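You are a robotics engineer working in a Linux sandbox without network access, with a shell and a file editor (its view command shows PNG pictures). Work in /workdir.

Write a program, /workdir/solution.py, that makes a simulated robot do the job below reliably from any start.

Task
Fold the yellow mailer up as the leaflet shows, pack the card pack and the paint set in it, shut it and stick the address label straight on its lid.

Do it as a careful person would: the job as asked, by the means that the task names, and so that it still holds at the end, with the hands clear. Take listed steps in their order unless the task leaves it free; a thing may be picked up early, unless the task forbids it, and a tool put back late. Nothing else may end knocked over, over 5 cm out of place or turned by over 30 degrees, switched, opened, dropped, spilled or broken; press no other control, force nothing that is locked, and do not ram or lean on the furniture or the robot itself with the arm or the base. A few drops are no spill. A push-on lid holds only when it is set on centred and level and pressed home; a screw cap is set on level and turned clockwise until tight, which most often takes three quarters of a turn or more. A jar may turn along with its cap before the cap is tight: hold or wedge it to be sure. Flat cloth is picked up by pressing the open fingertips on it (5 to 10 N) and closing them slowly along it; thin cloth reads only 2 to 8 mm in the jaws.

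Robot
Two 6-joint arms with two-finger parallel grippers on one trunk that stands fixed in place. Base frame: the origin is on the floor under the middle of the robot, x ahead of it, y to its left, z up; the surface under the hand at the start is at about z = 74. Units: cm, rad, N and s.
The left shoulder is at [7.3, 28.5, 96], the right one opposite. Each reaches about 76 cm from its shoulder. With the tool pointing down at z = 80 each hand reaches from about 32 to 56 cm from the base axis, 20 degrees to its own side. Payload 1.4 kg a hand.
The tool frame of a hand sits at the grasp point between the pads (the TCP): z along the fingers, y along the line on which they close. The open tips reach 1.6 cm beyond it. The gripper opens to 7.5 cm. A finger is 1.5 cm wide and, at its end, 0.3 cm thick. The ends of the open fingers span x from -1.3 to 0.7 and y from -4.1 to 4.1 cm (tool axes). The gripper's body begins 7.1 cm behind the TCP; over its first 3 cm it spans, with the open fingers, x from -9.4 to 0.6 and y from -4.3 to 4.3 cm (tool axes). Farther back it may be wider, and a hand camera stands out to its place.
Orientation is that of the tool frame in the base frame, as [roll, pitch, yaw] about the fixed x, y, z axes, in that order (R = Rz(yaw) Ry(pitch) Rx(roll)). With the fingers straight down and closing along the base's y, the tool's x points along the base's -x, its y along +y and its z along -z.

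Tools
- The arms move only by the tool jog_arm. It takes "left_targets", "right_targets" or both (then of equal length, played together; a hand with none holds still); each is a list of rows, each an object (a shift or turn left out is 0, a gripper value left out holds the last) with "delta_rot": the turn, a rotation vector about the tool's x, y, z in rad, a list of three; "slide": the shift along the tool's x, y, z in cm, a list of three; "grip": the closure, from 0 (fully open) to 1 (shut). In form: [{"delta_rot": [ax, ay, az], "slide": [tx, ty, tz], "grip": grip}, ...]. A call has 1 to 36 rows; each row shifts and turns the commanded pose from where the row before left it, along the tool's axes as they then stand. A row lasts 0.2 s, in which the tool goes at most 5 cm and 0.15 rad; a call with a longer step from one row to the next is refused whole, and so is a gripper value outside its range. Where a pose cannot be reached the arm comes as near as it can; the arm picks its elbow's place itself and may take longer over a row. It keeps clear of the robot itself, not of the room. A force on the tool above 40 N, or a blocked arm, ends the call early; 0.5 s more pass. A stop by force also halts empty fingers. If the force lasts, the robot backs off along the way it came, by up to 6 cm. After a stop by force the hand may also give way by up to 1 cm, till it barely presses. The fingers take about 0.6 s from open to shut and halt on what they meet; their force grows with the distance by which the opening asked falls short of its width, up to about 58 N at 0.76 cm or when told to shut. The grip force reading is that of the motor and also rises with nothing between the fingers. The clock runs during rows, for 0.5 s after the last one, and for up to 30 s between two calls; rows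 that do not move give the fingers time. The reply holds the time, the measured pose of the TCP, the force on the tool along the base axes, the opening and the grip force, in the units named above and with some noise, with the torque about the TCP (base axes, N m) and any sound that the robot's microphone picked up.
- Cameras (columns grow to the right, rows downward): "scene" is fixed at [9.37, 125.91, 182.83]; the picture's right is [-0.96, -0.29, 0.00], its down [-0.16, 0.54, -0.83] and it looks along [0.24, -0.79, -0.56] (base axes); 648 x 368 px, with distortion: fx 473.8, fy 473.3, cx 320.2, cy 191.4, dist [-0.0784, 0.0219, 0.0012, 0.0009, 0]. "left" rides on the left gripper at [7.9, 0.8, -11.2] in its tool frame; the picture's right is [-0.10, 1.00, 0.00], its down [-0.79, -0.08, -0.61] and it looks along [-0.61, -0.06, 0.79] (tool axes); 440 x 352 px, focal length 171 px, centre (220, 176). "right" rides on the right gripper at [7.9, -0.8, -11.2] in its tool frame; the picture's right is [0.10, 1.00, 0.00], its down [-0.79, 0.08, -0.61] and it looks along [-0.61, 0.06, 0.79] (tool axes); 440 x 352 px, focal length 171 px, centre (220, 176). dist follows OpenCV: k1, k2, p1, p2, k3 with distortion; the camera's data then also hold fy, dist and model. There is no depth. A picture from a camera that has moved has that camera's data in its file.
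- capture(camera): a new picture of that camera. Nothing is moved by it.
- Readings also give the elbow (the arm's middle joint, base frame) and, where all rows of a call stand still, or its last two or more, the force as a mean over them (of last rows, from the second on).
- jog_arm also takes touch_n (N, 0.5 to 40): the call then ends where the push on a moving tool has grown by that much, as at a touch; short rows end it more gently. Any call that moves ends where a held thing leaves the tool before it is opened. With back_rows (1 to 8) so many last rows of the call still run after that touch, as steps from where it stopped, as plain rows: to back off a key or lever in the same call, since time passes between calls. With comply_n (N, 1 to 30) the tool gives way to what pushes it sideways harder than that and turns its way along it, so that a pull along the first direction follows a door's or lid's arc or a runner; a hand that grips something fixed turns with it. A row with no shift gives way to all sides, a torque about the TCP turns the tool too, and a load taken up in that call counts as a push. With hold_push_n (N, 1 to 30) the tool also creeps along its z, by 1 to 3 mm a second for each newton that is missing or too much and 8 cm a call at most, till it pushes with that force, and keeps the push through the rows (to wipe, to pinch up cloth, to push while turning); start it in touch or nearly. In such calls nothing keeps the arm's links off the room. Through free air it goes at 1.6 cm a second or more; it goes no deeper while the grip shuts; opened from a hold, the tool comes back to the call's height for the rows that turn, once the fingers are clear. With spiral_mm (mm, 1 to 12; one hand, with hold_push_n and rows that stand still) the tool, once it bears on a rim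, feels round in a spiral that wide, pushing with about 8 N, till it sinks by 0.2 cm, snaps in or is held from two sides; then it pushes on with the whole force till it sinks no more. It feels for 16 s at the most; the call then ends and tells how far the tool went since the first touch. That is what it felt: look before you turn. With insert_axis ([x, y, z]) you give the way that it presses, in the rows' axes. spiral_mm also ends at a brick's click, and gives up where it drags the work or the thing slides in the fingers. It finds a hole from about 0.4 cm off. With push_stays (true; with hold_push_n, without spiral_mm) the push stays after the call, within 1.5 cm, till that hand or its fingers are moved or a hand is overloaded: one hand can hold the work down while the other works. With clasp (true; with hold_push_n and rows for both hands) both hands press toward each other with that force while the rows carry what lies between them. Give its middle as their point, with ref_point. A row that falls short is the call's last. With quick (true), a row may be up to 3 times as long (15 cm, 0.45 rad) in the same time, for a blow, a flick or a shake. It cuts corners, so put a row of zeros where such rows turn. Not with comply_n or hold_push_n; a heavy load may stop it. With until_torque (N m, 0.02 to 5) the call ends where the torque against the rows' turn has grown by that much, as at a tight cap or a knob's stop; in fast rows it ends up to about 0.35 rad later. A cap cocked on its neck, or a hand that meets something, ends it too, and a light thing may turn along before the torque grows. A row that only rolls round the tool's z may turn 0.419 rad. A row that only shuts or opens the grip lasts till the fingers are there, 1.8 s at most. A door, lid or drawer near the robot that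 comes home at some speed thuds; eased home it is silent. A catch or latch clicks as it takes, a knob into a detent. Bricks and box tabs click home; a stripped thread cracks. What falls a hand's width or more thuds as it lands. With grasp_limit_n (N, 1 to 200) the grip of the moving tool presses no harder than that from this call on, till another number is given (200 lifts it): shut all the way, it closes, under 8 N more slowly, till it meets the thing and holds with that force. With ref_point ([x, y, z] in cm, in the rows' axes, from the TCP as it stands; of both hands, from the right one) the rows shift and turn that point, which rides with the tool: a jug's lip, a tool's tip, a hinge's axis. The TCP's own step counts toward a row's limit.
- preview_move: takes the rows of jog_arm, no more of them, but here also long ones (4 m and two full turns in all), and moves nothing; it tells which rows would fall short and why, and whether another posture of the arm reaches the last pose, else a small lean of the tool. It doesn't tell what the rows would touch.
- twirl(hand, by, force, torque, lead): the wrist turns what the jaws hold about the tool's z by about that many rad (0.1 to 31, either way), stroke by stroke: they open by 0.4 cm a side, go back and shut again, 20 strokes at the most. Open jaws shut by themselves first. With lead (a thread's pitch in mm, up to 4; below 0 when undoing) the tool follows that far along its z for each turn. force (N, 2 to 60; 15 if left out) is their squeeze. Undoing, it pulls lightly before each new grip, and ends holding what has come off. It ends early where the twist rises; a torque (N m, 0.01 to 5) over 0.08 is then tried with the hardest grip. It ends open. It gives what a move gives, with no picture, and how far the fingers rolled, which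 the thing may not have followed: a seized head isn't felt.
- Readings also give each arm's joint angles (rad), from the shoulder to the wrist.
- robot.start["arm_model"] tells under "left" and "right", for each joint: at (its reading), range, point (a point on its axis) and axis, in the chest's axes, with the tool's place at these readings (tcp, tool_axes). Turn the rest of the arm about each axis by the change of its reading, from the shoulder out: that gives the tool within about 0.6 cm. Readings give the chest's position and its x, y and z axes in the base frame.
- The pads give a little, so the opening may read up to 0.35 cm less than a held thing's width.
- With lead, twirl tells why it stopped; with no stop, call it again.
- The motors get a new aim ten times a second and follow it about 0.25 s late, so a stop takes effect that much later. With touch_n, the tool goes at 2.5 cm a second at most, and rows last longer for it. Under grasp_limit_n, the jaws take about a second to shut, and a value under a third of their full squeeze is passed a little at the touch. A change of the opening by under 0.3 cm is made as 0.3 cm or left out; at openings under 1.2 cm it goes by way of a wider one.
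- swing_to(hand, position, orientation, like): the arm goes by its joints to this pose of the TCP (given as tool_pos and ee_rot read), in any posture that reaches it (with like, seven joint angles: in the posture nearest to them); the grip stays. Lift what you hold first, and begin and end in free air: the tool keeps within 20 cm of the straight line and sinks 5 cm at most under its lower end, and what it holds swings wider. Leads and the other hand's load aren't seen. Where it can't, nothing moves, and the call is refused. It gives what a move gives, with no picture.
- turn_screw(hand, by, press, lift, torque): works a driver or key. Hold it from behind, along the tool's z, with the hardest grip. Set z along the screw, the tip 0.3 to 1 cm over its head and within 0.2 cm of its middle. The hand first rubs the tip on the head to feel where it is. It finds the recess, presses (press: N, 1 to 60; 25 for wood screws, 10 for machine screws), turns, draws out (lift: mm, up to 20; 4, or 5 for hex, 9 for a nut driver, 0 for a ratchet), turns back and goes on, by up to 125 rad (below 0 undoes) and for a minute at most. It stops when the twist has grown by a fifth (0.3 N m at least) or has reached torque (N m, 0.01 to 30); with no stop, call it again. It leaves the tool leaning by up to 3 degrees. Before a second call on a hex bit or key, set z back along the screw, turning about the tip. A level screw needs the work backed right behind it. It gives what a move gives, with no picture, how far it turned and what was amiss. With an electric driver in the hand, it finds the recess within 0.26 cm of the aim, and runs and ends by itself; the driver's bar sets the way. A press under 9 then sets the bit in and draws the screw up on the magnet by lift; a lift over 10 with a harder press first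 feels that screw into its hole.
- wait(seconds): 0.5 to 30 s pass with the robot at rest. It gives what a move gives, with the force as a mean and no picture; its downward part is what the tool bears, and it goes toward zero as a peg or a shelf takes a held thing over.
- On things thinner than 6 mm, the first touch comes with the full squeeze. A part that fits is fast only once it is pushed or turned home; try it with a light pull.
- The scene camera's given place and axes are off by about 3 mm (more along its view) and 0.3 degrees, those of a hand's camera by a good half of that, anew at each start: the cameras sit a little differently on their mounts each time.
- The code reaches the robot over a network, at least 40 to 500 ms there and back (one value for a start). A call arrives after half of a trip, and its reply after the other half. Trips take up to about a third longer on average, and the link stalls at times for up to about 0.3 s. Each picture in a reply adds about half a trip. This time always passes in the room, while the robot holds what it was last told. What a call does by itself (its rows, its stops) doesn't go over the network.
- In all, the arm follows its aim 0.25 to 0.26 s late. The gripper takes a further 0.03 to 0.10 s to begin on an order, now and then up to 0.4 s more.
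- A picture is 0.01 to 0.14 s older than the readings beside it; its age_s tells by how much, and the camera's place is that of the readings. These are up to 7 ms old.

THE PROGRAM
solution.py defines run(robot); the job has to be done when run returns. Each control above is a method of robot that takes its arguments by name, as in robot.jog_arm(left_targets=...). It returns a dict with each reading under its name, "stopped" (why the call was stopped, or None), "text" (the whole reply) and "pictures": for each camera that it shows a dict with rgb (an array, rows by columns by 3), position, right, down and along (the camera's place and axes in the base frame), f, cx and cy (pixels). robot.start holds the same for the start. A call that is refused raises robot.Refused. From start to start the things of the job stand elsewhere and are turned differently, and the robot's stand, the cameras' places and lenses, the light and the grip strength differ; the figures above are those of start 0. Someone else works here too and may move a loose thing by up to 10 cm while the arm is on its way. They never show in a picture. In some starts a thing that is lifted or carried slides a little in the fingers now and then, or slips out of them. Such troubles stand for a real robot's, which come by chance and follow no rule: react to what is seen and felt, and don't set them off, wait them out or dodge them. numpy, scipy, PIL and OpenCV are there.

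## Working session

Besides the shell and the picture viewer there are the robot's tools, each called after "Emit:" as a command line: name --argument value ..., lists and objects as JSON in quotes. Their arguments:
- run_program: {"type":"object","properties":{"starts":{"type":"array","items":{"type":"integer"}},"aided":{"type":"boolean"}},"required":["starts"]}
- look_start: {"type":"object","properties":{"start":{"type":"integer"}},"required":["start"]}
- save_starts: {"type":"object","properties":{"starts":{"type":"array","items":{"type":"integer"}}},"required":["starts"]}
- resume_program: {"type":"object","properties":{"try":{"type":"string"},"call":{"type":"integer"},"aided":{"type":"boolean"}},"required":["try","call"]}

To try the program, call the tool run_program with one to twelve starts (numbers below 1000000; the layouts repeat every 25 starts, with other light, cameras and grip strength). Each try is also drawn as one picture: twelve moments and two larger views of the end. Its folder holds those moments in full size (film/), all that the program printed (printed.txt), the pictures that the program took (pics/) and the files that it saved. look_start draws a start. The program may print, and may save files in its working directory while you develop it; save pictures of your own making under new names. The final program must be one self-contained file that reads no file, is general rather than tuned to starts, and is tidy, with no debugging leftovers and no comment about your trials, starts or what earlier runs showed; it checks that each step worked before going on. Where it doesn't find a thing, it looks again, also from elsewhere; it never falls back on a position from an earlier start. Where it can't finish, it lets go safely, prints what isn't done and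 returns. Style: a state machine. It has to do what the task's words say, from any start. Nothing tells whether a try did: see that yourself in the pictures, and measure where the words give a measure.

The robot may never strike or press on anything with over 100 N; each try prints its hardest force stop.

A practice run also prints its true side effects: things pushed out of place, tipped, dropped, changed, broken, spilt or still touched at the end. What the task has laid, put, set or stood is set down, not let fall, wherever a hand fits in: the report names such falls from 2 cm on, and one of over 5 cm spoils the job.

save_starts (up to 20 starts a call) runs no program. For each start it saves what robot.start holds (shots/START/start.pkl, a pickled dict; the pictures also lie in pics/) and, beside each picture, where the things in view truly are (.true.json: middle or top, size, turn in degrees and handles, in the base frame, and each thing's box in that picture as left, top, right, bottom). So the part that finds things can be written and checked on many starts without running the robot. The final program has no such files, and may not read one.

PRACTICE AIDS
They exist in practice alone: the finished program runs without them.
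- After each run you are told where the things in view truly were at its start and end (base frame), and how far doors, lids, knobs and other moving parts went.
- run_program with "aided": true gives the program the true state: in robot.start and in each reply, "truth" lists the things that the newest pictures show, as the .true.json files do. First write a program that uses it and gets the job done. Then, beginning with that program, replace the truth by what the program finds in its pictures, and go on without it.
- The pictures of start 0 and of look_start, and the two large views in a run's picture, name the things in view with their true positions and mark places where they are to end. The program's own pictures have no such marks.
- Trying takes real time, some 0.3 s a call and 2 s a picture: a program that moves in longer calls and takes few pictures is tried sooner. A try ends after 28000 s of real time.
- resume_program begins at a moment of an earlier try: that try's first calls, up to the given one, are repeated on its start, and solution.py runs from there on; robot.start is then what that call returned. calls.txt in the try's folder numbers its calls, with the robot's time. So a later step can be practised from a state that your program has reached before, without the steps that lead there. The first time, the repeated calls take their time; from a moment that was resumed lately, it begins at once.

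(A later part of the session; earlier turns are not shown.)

View /workdir/v/a.png

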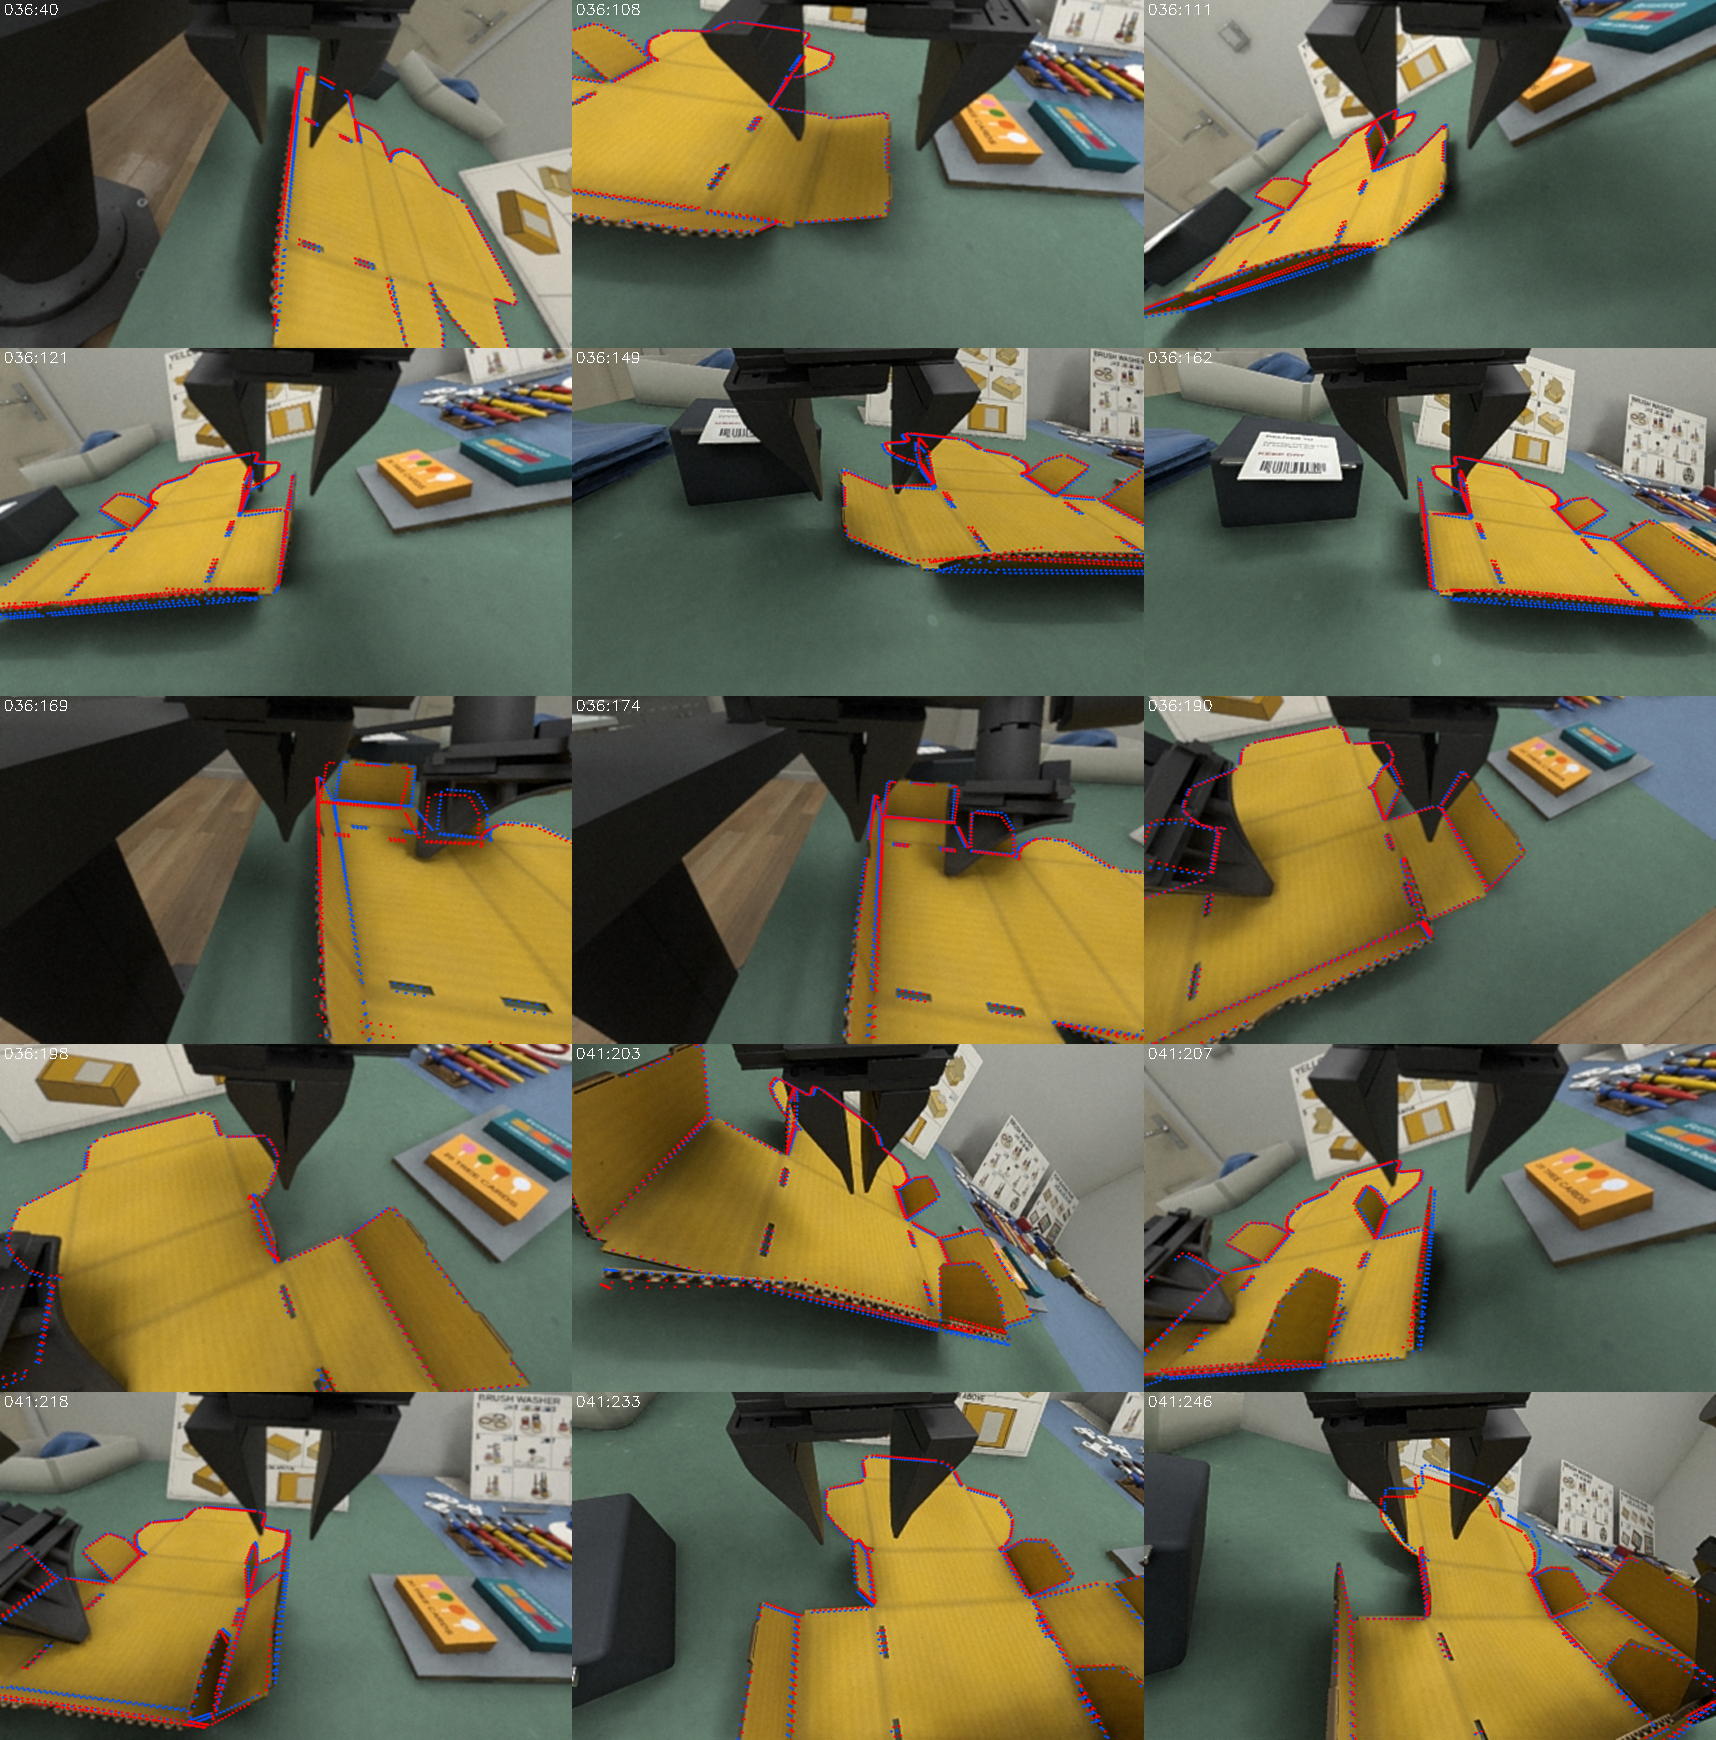

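```bash
cd /workdir; ls; ls src dev; wc -l src/* dev/*.py; cat src/a_geo.py
```

```text
dev
pics
runs
shots
solution.py
src
start0
v
dev:
b.py
build.sh
c1.py
cal.pkl
cal.py
cal2.py
cal68.pkl
colfit.py
colfit2.py
colfit3.py
d_old.py
e1.py
e10.py
e2.py
e3.py
e4.py
e5.py
e6.py
e7.py
e8.py
e9.py
flat.py
geo.py
h.py
hj.py
k.py
kin0.py
lab.py
lay.py
lay2.py
lg
mk
mk.sh
mont.py
o
off.py
offrun.py
queue
rect.py
sm.py
src_bak1
src_bak2
stiff.py
t1.py
t2.py
t3.py
t4.py
t5.py
t6.py
t7.py
t8.py
tab.py
u.py
vl.py
x1.py
x2.py
x3.py
x4.py
x5.py
x6.py
x7.py
x8.py
x9.py

src:
a_geo.py
b_arm.py
c_see.py
d_fold.py
e_pack.py
f_label.py
   311 src/a_geo.py
   269 src/b_arm.py
   291 src/c_see.py
   406 src/d_fold.py
   120 src/e_pack.py
    80 src/f_label.py
    73 dev/b.py
    70 dev/c1.py
    20 dev/cal.py
    29 dev/cal2.py
    31 dev/colfit.py
    12 dev/colfit2.py
    23 dev/colfit3.py
   314 dev/d_old.py
    12 dev/e1.py
    18 dev/e10.py
    21 dev/e2.py
    14 dev/e3.py
    30 dev/e4.py
    23 dev/e5.py
    32 dev/e6.py
    27 dev/e7.py
    19 dev/e8.py
    18 dev/e9.py
    43 dev/flat.py
    14 dev/geo.py
    83 dev/h.py
    62 dev/hj.py
    52 dev/k.py
    19 dev/kin0.py
    18 dev/lab.py
    11 dev/lay.py
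    16 dev/lay2.py
    19 dev/mont.py
    23 dev/off.py
     3 dev/offrun.py
    35 dev/rect.py
     6 dev/sm.py
    19 dev/stiff.py
    14 dev/t1.py
    23 dev/t2.py
    18 dev/t3.py
    14 dev/t4.py
    18 dev/t5.py
     3 dev/t6.py
    15 dev/t7.py
     6 dev/t8.py
     9 dev/tab.py
    18 dev/u.py
    19 dev/vl.py
     6 dev/x1.py
    30 dev/x2.py
    37 dev/x3.py
    37 dev/x4.py
    83 dev/x5.py
    13 dev/x6.py
     9 dev/x7.py
    28 dev/x8.py
    21 dev/x9.py
  3107 total
from collections import namedtuple
from contextlib import suppress
from functools import cached_property, partial
from itertools import product

import cv2
import numpy as np
from scipy.ndimage import map_coordinates
from scipy.optimize import least_squares
from scipy.spatial.distance import cdist
from scipy.spatial.transform import Rotation

# ---------------------------------------------------------------- geometry

X, Y, Z = np.eye(3)
TABLE = 74.0


def vec(*values):
    return np.array(values, float)


def unit(v):
    return np.asarray(v, float) / np.linalg.norm(v)


def sind(deg):
    return np.sin(np.radians(deg))


def cosd(deg):
    return np.cos(np.radians(deg))


def wrap(deg, period=360):
    return (deg + period / 2) % period - period / 2


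def turn(axis, deg):
    """Rotation matrix about an axis."""
    x, y, z = unit(axis)
    K = np.array([[0, -z, y], [z, 0, -x], [-y, x, 0]])
    return np.eye(3) + sind(deg) * K + (1 - cosd(deg)) * K @ K


def pose(R=None, p=(0, 0, 0)):
    M = np.zeros(np.shape(p)[:-1] + (4, 4))
    M[..., :3, :3] = np.eye(3) if R is None else R
    M[..., :3, 3], M[..., 3, 3] = p, 1
    return M


def flat_pose(x, y, yaw, z=TABLE):
    return pose(turn(Z, yaw), (x, y, z))


def yaw_of(M):
    return np.degrees(np.arctan2(M[1, 0], M[0, 0]))


def twist(x):
    """Pose from a rotation vector and a shift."""
    return pose(Rotation.from_rotvec(x[:3]).as_matrix(), x[3:6])


def inv(M):
    return pose(M[:3, :3].T, -M[:3, :3].T @ M[:3, 3])


def apply(M, points):
    """Move points by a pose, or sets of points by a stack of poses."""
    shift = M[:3, 3] if M.ndim == 2 else M[..., None, :3, 3]
    return np.asarray(points, float) @ M[..., :3, :3].swapaxes(-1, -2) + shift


def shifted(M, by):
    return pose(None, by) @ M


def rotvec(R):
    return Rotation.from_matrix(R).as_rotvec()


def distance(A, B):
    """Shift (cm) and turn (rad) between two poses."""
    cosine = (np.sum(A[:3, :3] * B[:3, :3]) - 1) / 2
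    return np.linalg.norm(A[:3, 3] - B[:3, 3]), np.arccos(np.clip(cosine, -1, 1))


def blend(A, B, t):
    step = rotvec(A[:3, :3].T @ B[:3, :3])
    return pose(A[:3, :3] @ Rotation.from_rotvec(step * t).as_matrix(),
                A[:3, 3] * (1 - t) + B[:3, 3] * t)


def aim(z, x):
    """Tool orientation with the fingers along z and the camera side toward x."""
    z = unit(z)
    x = unit(x - z * np.dot(x, z))
    return np.column_stack([x, np.cross(z, x), z])


def tip_at(R, point, side=0.0):
    """Tool pose with a fingertip, `side` cm off the middle, at a point."""
    return pose(R, np.asarray(point, float) - R @ vec(0, side, TIP))


# ---------------------------------------------------------------- arm model

TIP = 1.6
OPEN = 7.5
LIMITS = np.array([[-2.58, 3.02], [-1.536, 2.06], [0.035, 3.054],
                   [-1.536, 1.536], [0.035, 3.107], [-2.06, 2.06]])
STIFFNESS = vec(80, 80, 80, 10, 10, 10)
FRICTION = np.radians([0.15, 0.5, 0.35, 0.3, 0.28, 0.33])
FLANGE = np.array([[0, 0, 1], [0, 1, 0], [-1, 0, 0.0]])
HAND = vec(16.63, 0, -4.4)
UPPER, FORE, WRIST = 26.4, vec(24.5, 0, 6), 7.4


def rot(axis, angle):
    """Rotation matrices about a coordinate axis (0, 1 or 2), for any array of angles."""
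    i, j = (axis + 1) % 3, (axis + 2) % 3
    R = np.zeros(np.shape(angle) + (3, 3))
    R[..., axis, axis] = 1
    R[..., i, i] = R[..., j, j] = np.cos(angle)
    R[..., j, i] = np.sin(angle)
    R[..., i, j] = -R[..., j, i]
    return R


def chain(side, q):
    """Tool poses, joint places and joint axes; side is +1 (left) or -1."""
    q = np.moveaxis(q, -1, 0)
    R = rot(2, -side * q[0])
    root = vec(6, 30 * side, 96) + 0 * R[..., 0]
    shoulder, across, vertical = root + 2 * R[..., 0], R[..., 1], R[..., 2]
    R = R @ rot(1, q[1])
    elbow = shoulder + UPPER * R[..., 2]
    R = R @ rot(1, q[2] - np.pi / 2)
    pitch = elbow + R @ FORE
    R = R @ rot(1, q[3])
    wrist, up = pitch + WRIST * R[..., 0], R[..., 2]
    R = R @ rot(2, side * (q[4] - np.pi / 2)) @ rot(0, -side * q[5])
    places = np.stack([root, shoulder, elbow, pitch, wrist, wrist], -2)
    axes = np.stack([-side * vertical, across, across, across, side * up, -side * R[..., 0]], -2)
    return pose(R @ FLANGE, wrist + R @ HAND), places, axes


def inverse(side, M):
    """Joint angles for tool poses, and by how much the arm is short of full stretch."""
    R = M[..., :3, :3] @ FLANGE.T
    x, y, z = np.moveaxis(M[..., :3, 3] - R @ HAND - vec(6, 30 * side, 96), -1, 0)
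    bearing = np.arctan2(y, x)
    L = rot(2, -bearing) @ R
    yaw, pitch = np.arcsin(np.clip(L[..., 1, 0], -1, 1)), np.arctan2(-L[..., 2, 0], L[..., 0, 0])
    N = rot(2, -yaw) @ rot(1, -pitch) @ L
    out, up = np.hypot(x, y) - 2 - WRIST * np.cos(pitch), z + WRIST * np.sin(pitch)
    fore, reach = np.hypot(FORE[0], FORE[2]), np.hypot(out, up)
    bend = np.arccos(np.clip((reach ** 2 - UPPER ** 2 - fore ** 2) / (2 * UPPER * fore), -1, 1))
    q1 = np.arctan2(out, up) - np.arctan2(fore * np.sin(bend), UPPER + fore * np.cos(bend))
    q2 = bend + np.arctan2(FORE[2], FORE[0])
    q = np.stack([-side * bearing, q1, q2, pitch - q1 - q2 + np.pi / 2,
                  side * yaw + np.pi / 2, -side * np.arctan2(N[..., 2, 1], N[..., 1, 1])], -1)
    return q, UPPER + fore - reach


def torques(side, q, force, point, moment=(0, 0, 0)):
    """Joint torques (N m) that exert a force at a point, and a moment."""
    _, places, axes = chain(side, q)
    return np.sum(axes * (np.cross((point - places) / 100, force) + moment), axis=1)


def weight_torques(side, q):
    M, P, axes = chain(side, q)
    centres = np.array([(P[1] + P[2]) / 2, (P[2] + P[3]) / 2, P[3], P[4], apply(M, (-4, 0, -9))])
    weights = vec(1.3, 1.0, 0.45, 0.4, 0.9) * 0.098
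    carried = np.array([[1, 1, 1, 1, 1], [1, 1, 1, 1, 1], [0, 1, 1, 1, 1],
                        [0, 0, 0, 1, 1], [0, 0, 0, 0, 1], [0, 0, 0, 0, 1]]) * weights
    lever = carried @ centres - carried.sum(1)[:, None] * P
    return axes[:, 1] * lever[:, 0] - axes[:, 0] * lever[:, 1]


def true_pose(side, q, errors, load=0.0):
    """Where the tool is. The errors: joint offsets, camera mount, stand, sag (six of each)."""
    middle = pose(None, (37, 0, TABLE))
    M = chain(side, q + errors[:6] + errors[18:24] * (weight_torques(side, q) - load))[0]
    return middle @ twist(errors[12:18]) @ inv(middle) @ M


# Balls (x, y, z, radius) that cover one finger and the rest of a hand.
FINGER = np.array([[0, .2, .3, .45], [-1, .2, 0, .4], [0, .4, -1.5, .6], [-2, .4, -1.6, .5],
                   [0, .6, -3.2, .7], [-3, .6, -3.2, .7], [-1.5, .7, -3.5, .7],
                   [-.3, .9, -5.2, 1], [-3, .9, -5.3, 1], [-5.6, .9, -5.3, 1],
                   [-.5, 1.1, -7, 1.1], [-4.4, 1.1, -7, 1.1], [-8.3, 1.1, -7, 1.1]])
BODY = np.array([[x, y, -8.8, 1.8] for x in (-1.1, -4.4, -7.7) for y in (-2.6, 0, 2.6)]
                + [[-4.4, 0, -12.5, 3.5], [7.9, 1, -11.5, 2], [7.9, -1, -11.5, 2],
                   [4.8, 0, -12, 1.3], [2, 0, -12, 1.3]])


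HAND_BALLS = np.vstack([FINGER, FINGER * (1, -1, 1, 1), BODY])
JAW_TRAVEL = np.repeat([Y / 2, -Y / 2, 0 * Y], (len(FINGER), len(FINGER), len(BODY)), axis=0)
RADII = np.r_[HAND_BALLS[:, 3], 5.6, 3.8, 3.8, 4.5, 4.3, 4.8, 4.0]
FINGERS = 2 * len(FINGER)


def arm_balls(side, M, opening):
    """Centres of the balls that cover a hand, its wrist and its forearm."""
    _, places, axes = chain(side, inverse(side, M)[0])
    elbow, pitch, wrist = np.moveaxis(places[..., 2:5, :], -2, 0)
    up, back = side * axes[..., 4, :], (elbow - pitch) / np.linalg.norm(FORE)
    links = [wrist + 3 * up, wrist - 2.5 * up, pitch - 3 * side * axes[..., 3, :], pitch,
             (pitch + wrist) / 2 + 4 * up, pitch + 6 * back, pitch + 12 * back]
    hand = apply(M, HAND_BALLS[:, :3] + np.multiply.outer(opening, JAW_TRAVEL))
    return np.concatenate([hand, np.stack(links, -2)], -2)


# ---------------------------------------------------------------- the mailer
# Its frame: origin on the table under the middle of the base, X to the right,
# Y toward the lid. Flaps that come in pairs are keyed (name, +1 or -1 along X).

CARD = 0.3


def mirrored(half):
    return half + [(-x, y) for x, y in half[::-1]]


def mailer_panels():
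    """name: (parent, middle of the crease, direction away from it, outline)."""
    panels = {
        'base': (None, (0, 0), (0, 1), mirrored([(9.32, -5.91), (9.32, 5.91)])),
        'front': ('base', (0, -5.91), (0, -1), mirrored([(8.99, -11.95), (8.99, -5.91)])),
        'back': ('base', (0, 5.91), (0, 1), mirrored([(8.99, 5.91), (8.99, 11.97)])),
        'lid': ('back', (0, 11.97), (0, 1), mirrored([(8.22, 11.97), (8.22, 23.46)])),
        'tuck': ('lid', (0, 23.46), (0, 1), mirrored(
            [(7.75, 23.46), (7.75, 27), (7.5, 27.9), (6.7, 28.65), (5.6, 28.95)]))}
    ear = [(8.99, 6.15), (14.5, 6.15), (14.5, 10.15), (12.3, 11.65), (8.99, 11.85)]
    pairs = {
        'front ear': ('front', (8.99, -9), [(x, -y) for x, y in ear[::-1]]),
        'back ear': ('back', (8.99, 9), ear),
        'wing': ('lid', (8.22, 18.5), [(8.22, 12.05), (9.5, 12.6), (11, 13.7), (12.4, 15.5), (13.4, 17.1),
                                       (13.45, 19), (13.3, 21.1), (8.22, 22.9)]),
        'outer': ('base', (9.32, 0), [(9.32, -5.95), (15.44, -5.95), (15.44, 5.95), (9.32, 5.95)]),
        'rim': ('outer', (15.44, 0), [(15.44, -5.65), (16.11, -5.65), (16.11, 5.65), (15.44, 5.65)]),
        'inner': ('rim', (16.11, 0), [(16.11, -5.65), (22, -5.35), (22, 5.35), (16.11, 5.65)])}
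    for s in (1, -1):
        for name, (parent, (x, y), outline) in pairs.items():
            panels[name, s] = ((parent, s) if parent in pairs else parent, (s * x, y), (s, 0),
                               [(s * a, b) for a, b in outline[::s]])
    return {name: (parent, vec(*crease, CARD / 2), vec(*away, 0), np.array(outline, float))
            for name, (parent, crease, away, outline) in panels.items()}


PANELS = mailer_panels()
NAMES = list(PANELS)
CREASES = np.array([pose(np.column_stack([np.cross(away, Z), away, Z]), crease) for _, crease, away, _ in PANELS.values()])
UNCREASE = np.linalg.inv(CREASES)


def edge_lines(outline):
    """Outward normal and offset of each edge of a convex outline, padded to ten."""
    along = np.roll(outline, -1, 0) - outline
    normals = along[:, ::-1] * (1, -1) / np.linalg.norm(along, axis=1)[:, None]
    return np.resize(np.c_[normals, -np.sum(outline * normals, 1)], (10, 3))


EDGE_LINES = np.array([edge_lines(panel[3]) for panel in PANELS.values()])


def beside_panels(local):
    """How far points, given in each panel's own frame, lie outside its outline."""
    return (EDGE_LINES[..., :2] @ local[..., :2].swapaxes(-1, -2) + EDGE_LINES[..., 2:]).max(-2)


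def in_frames(frames, points):
    """Points in the frame of each panel."""
    return (points[..., None, :, :] - frames[..., None, :3, 3]) @ frames[..., :3, :3]


def panel_gaps(frames, centres):
    """Distance of each panel (rows) from each point (columns)."""
    local = in_frames(frames, centres)
    return np.hypot(np.maximum(beside_panels(local), 0), local[..., 2] - CARD / 2) - CARD / 2


class Mailer:
    """Where the mailer lies and how far each flap is folded (degrees)."""

    def __init__(self, place, angles=()):
        self.place = place
        self.angles = {**dict.fromkeys(PANELS, 0.0), **dict(angles)}

    def but(self, changes):
        """The mailer with other angles for some flaps, or in another 'place'."""
        angles = {**self.angles, **changes}
        return Mailer(angles.pop('place', self.place), angles)

    @cached_property
    def frames(self):
        """For each panel, the pose that takes its flat outline to where it is."""
        bends = CREASES @ pose(rot(0, np.radians([self.angles[name] for name in NAMES])), 0 * CREASES[:, 0, :3]) @ UNCREASE
        frames = {None: self.place}
        for name, bend in zip(NAMES, bends):
            frames[name] = frames[PANELS[name][0]] @ bend
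        return np.array([frames[name] for name in NAMES])

    def flap(self, name, angle=None):
        """Frame of a flap: origin on its crease, y away from it, z out of its inner face."""
        frame = self.frames[NAMES.index(name)] @ CREASES[NAMES.index(name)]
        return frame if angle is None else frame @ pose(turn(X, angle - self.angles[name]))
```

```bash
cd /workdir; cat src/b_arm.py
```

```text
# ---------------------------------------------------------------- moving

class Trouble(Exception):
    """A step could not be done as planned; the job looks again and retries."""


# A true tool pose, the jaws' opening, and the force and moment to exert there.
Target = namedtuple('Target', 'pose opening push', defaults=(None, np.zeros(6)))
USUAL_ERRORS = np.r_[np.zeros(18), 0, 0.001, -0.0005, 0.009, 0.013, 0.006]


def pressing(M, opening, force, side=0.0):
    """Target that exerts a force with the fingertips, `side` cm off the middle."""
    lever = M[:3, :3] @ vec(0, side, TIP) / 100
    return Target(M, opening, np.r_[force, np.cross(lever, force)])


class Hand:
    """One arm: its readings, its calibration and what it was last told."""

    def __init__(self, side, reply):
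        self.side, self.name = side, 'left' if side > 0 else 'right'
        self.errors = USUAL_ERRORS.copy()
        self.busy = None
        self.cargo = np.zeros((0, 4))
        self.update(reply)
        self.rebase()

    def update(self, reply):
        R = Rotation.from_euler('xyz', reply[self.name + '_ee_rot']).as_matrix()
        self.read = pose(R, reply[self.name + '_tool_pos'])
        self.q = inverse(self.side, self.read)[0]
        self.opening = reply[self.name + '_opening']

    def rebase(self):
        """Take the measured pose as the commanded one, as the robot does after a stop."""
        self.commanded, self.commanded_q, self.wanted_q = self.read, self.q, self.q
        self.lead, self.trim, self.checks = np.zeros(6), np.zeros(6), 0
        self.target = Target(self.pose, self.opening)

    def check(self):
        """In free air the readings show what is commanded, which a stop leaves a little uncertain."""
        self.checks += 1
        self.commanded = blend(self.commanded, chain(self.side, self.q + self.lead)[0], max(1 / self.checks, 0.15))
        self.commanded_q = inverse(self.side, self.commanded)[0]

    @property
    def load(self):
        """Joint torques beyond friction."""
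        lag = self.commanded_q - self.q
        return (lag - np.clip(lag, -FRICTION, FRICTION)) * STIFFNESS

    @property
    def pose(self):
        return true_pose(self.side, self.q, self.errors, self.load)

    def tip(self, side=0):
        return apply(self.pose, (0, side * self.opening / 2, TIP))

    def joints_for(self, M):
        """The joint readings at which the tool truly has this pose."""
        read = M
        for _ in range(3):
            q, _ = inverse(self.side, read)
            read = chain(self.side, q)[0] @ inv(true_pose(self.side, q, self.errors)) @ M
        return inverse(self.side, read)[0]

    def room(self, M):
        """How far poses are from the arm's limits, in a measure like centimetres."""
        q, slack = inverse(self.side, M)
        q = q - self.errors[:6]
        return np.minimum(20 * np.minimum(q - LIMITS[:, 0], LIMITS[:, 1] - q).min(-1), 2 * slack) - 1.2

    def balls(self):
        return arm_balls(self.side, self.target.pose, self.target.opening)

    def command(self, target):
        """Pose to command for a target: ahead of it by the friction and the load."""
        q = self.joints_for(target.pose)
        self.lead = np.clip(self.lead + 3 * (q - self.wanted_q), -FRICTION, FRICTION)
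        self.wanted_q, self.target = q, target
        load = torques(self.side, q, target.push[:3], target.pose[:3, 3], target.push[3:])
        q = q + self.lead + self.trim + load * (1 / STIFFNESS + self.errors[18:24])
        self.commanded_q = np.clip(q, LIMITS[:, 0] + 0.01, LIMITS[:, 1] - 0.01)
        return chain(self.side, self.commanded_q)[0]

    def line(self, targets, speed, spin):
        """Targets at even steps along straight lines."""
        steps, last = [], self.target
        for goal in targets:
            goal = goal if isinstance(goal, Target) else Target(goal)
            if goal.opening is None:
                goal = goal._replace(opening=last.opening)
            shift, angle = distance(last.pose, goal.pose)
            count = int(np.ceil(max(shift / speed, angle / spin, abs(goal.opening - last.opening) / 1.5,
                                    np.abs(goal.push - last.push).max() / 6, 0.5)))
            for t in np.arange(1, count + 1) / count:
                steps.append(Target(blend(last.pose, goal.pose, t), last.opening * (1 - t) + goal.opening * t,
                                    last.push * (1 - t) + goal.push * t))
            last = goal
        return steps


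def block(M, size):
    """An obstacle: a box that stands on the pose M."""
    return inv(M @ pose(None, (0, 0, size[2] / 2))), vec(*size) / 2


def outside(obstacle, points):
    """Distance of points from an obstacle."""
    into, half = obstacle
    beyond = np.abs(apply(into, points)) - half
    return np.linalg.norm(np.maximum(beyond, 0), axis=-1) + np.minimum(beyond.max(-1), 0)


FIXTURES = {'table': block(flat_pose(60, 0, 0, TABLE - 10), (120, 240, 10)),
            'trunk': block(flat_pose(0, 0, 0, 60), (35, 90, 29.5)),
            'leaflet': block(flat_pose(78, 0, 0), (22, 200, 30))}


class Arms:
    """Both arms, with a map of what they must keep clear of."""

    def __init__(self, robot):
        self.robot = robot
        self.hands = {side: Hand(side, robot.start) for side in (1, -1)}
        self.obstacles = dict(FIXTURES)
        self.mailer = None
        self.clicks = 0
        self.random = np.random.default_rng(0)

    def other(self, hand):
        return self.hands[-hand.side]

    def take(self, reply):
        for hand in self.hands.values():
            hand.update(reply)
        self.clicks += str(reply.get('heard')).count('click')
        return reply

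    def wait(self, seconds):
        return self.take(self.robot.wait(seconds=seconds))

    def play(self, paths, **options):
        """Run targets, one a row, for one hand or both. Returns why it stopped, if it did."""
        rows = {hand: [] for hand in paths}
        for i in range(max(map(len, paths.values()))):
            goals = {hand: hand.command(path[min(i, len(path) - 1)]) for hand, path in paths.items()}
            gaps = np.array([distance(hand.commanded, M) for hand, M in goals.items()])
            count = int(np.ceil(max((gaps / (4.8, 0.145)).max(), 0.5)))
            for hand, M in goals.items():
                begin = hand.commanded
                for t in np.arange(1, count + 1) / count:
                    step = inv(hand.commanded) @ blend(begin, M, t)
                    hand.commanded = hand.commanded @ step
                    rows[hand].append({'slide': step[:3, 3].tolist(), 'delta_rot': rotvec(step[:3, :3]).tolist(),
                                       'grip': float(np.clip(1 - hand.target.opening / OPEN, 0, 1))})
                hand.commanded = M
        for i in range(0, max(map(len, rows.values())), 36):
            batch = {hand.name + '_targets': mine[i:i + 36] for hand, mine in rows.items()}
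            reply = self.take(self.robot.jog_arm(**batch, **options))
            if reply['stopped'] or 'short' in reply['text']:
                self.after_stop(paths)
                return reply['stopped'] or 'a pose was out of reach'
        return None

    def after_stop(self, moving):
        """A stop cancels what both arms were told; a hand that only held something down presses anew."""
        resting = {hand: hand.target for hand in self.hands.values() if hand not in moving}
        for hand in self.hands.values():
            hand.rebase()
        for hand, target in resting.items():
            hand.target = hand.target._replace(opening=target.opening)
            if target.push.any():
                self.play({hand: [target]})

    def move(self, hand, *targets, speed=2.0, spin=0.1, loose=False, **options):
        """Straight lines through targets. A stop is trouble, but card may slide out of `loose` jaws."""
        stop = self.play({hand: hand.line(targets, speed, spin)}, **options)
        if stop and loose and 'left the tool' in stop:
            stop = self.play({hand: hand.line(targets[-1:], speed, spin)}, **options)
        if stop:
            raise Trouble(stop)

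    def jaws(self, hand, opening, **options):
        """Work the fingers and leave the arm as it is told."""
        rows = [{'grip': float(1 - opening / OPEN)}] * 2
        if self.take(self.robot.jog_arm(**{hand.name + '_targets': rows}, **options))['stopped']:
            self.after_stop([hand])
        hand.target = hand.target._replace(opening=opening)

    def settle(self, hand, tolerance=0.12):
        """In free air, take out what is left between the tool and its target."""
        for _ in range(3):
            shift, angle = distance(hand.pose, hand.target.pose)
            if shift < tolerance and angle < 0.012:
                return
            miss = hand.wanted_q - hand.q
            lead = np.where(np.abs(miss) > 0.0015, np.sign(miss) * FRICTION, hand.lead)
            hand.trim = np.clip(hand.trim + 0.8 * miss * (lead * hand.lead > 0), -0.02, 0.02)
            hand.lead = lead
            self.move(hand, hand.target)

    # -- clearance and routes

    def clearance(self, hand, poses, opening, frames, touching=(), partner=None):
        """For each pose, the least gap of an arm from the room, the mailer's panels and the other arm.

        The fingers may meet whatever `touching` names; the table stands for flat panels, too."""
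        centres = np.concatenate([arm_balls(hand.side, poses, opening), apply(poses, hand.cargo[:, :3])], 1)
        radii = np.r_[RADII, hand.cargo[:, 3]]
        gaps = panel_gaps(frames, centres) - radii
        met = np.array([name in touching for name in NAMES]) | ('table' in touching) & (frames[..., 2, 2] > 0.995)
        gaps[..., :FINGERS] += 99 * met[..., None]
        gaps = [gaps.min((1, 2))]
        for name, obstacle in self.obstacles.items():
            gaps.append((outside(obstacle, centres) - radii)[:, FINGERS * (name in touching):].min(1))
        if partner is not None:
            apart = cdist(centres.reshape(-1, 3), partner.reshape(-1, 3)) - np.resize(RADII, partner.size // 3)
            gaps.append((apart.min(1).reshape(len(poses), -1) - radii).min(1) - 1)
        return np.min(gaps, axis=0)

    def route(self, hand, goal, opening):
        """A path of poses to the goal that is straight in the joints between a few waypoints."""
        begin, side = hand.target.pose, hand.side
        gaps = partial(self.clearance, hand, opening=max(opening, hand.target.opening),
                       frames=self.mailer.frames, partner=self.other(hand).balls())
        ends = np.array([begin, goal])
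        tight = gaps(ends)

        def leg(a, b):
            count = int(np.ceil(max(np.abs((b - a) * (50, 50, 40, 32, 28, 22)).sum() / 4.5, 1)))
            poses = chain(side, np.linspace(a, b, count + 1)[1:])[0]
            need = (tight - 0.3 + 0.15 * cdist(poses[:, :3, 3], ends[:, :3, 3])).min(1)
            return list(poses) if np.all(gaps(poses) >= np.minimum(need, 2.0)) else None

        rest = vec(0.1, 0.1, 1.4, 1.2, 1.57, 0)
        for attempt in range(400):
            lifts = self.random.uniform(0, min(attempt / (1 + len(hand.cargo)), 15), 2)
            stops = [inverse(side, M)[0] for M in
                     (begin, shifted(begin, lifts[0] * Z), shifted(goal, lifts[1] * Z), goal)]
            if attempt > 12 or len(hand.cargo) and attempt % 2:
                middle = (stops[1] + stops[2]) / 2
                stops.insert(2, middle + (rest - middle) * self.random.uniform(0, 1.2, 6))
            stops[1:-1] = np.clip(stops[1:-1], LIMITS[:, 0] + 0.12, LIMITS[:, 1] - 0.12)
            path = []
            for a, b in zip(stops, stops[1:]):
                poses = leg(a, b)
                if poses is None:
                    break
                path += poses
            else:
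                return path
        raise Trouble('no free way for the %s hand' % hand.name)

    def travel(self, hand, goal, opening=None):
        """Go through free air to a pose."""
        opening = hand.target.opening if opening is None else opening
        path, kept = self.route(hand, goal, opening), [hand.target.pose]
        for M, after in zip(path, path[1:]):
            shift, angle = distance(kept[-1], after)
            if shift > 4.3 or angle > 0.125:
                kept.append(M)
        hand.trim = np.zeros(6)
        self.move(hand, *(Target(M, opening) for M in kept[1:] + [goal]), speed=4.5, spin=0.135)
        if not len(hand.cargo):
            hand.check()
```

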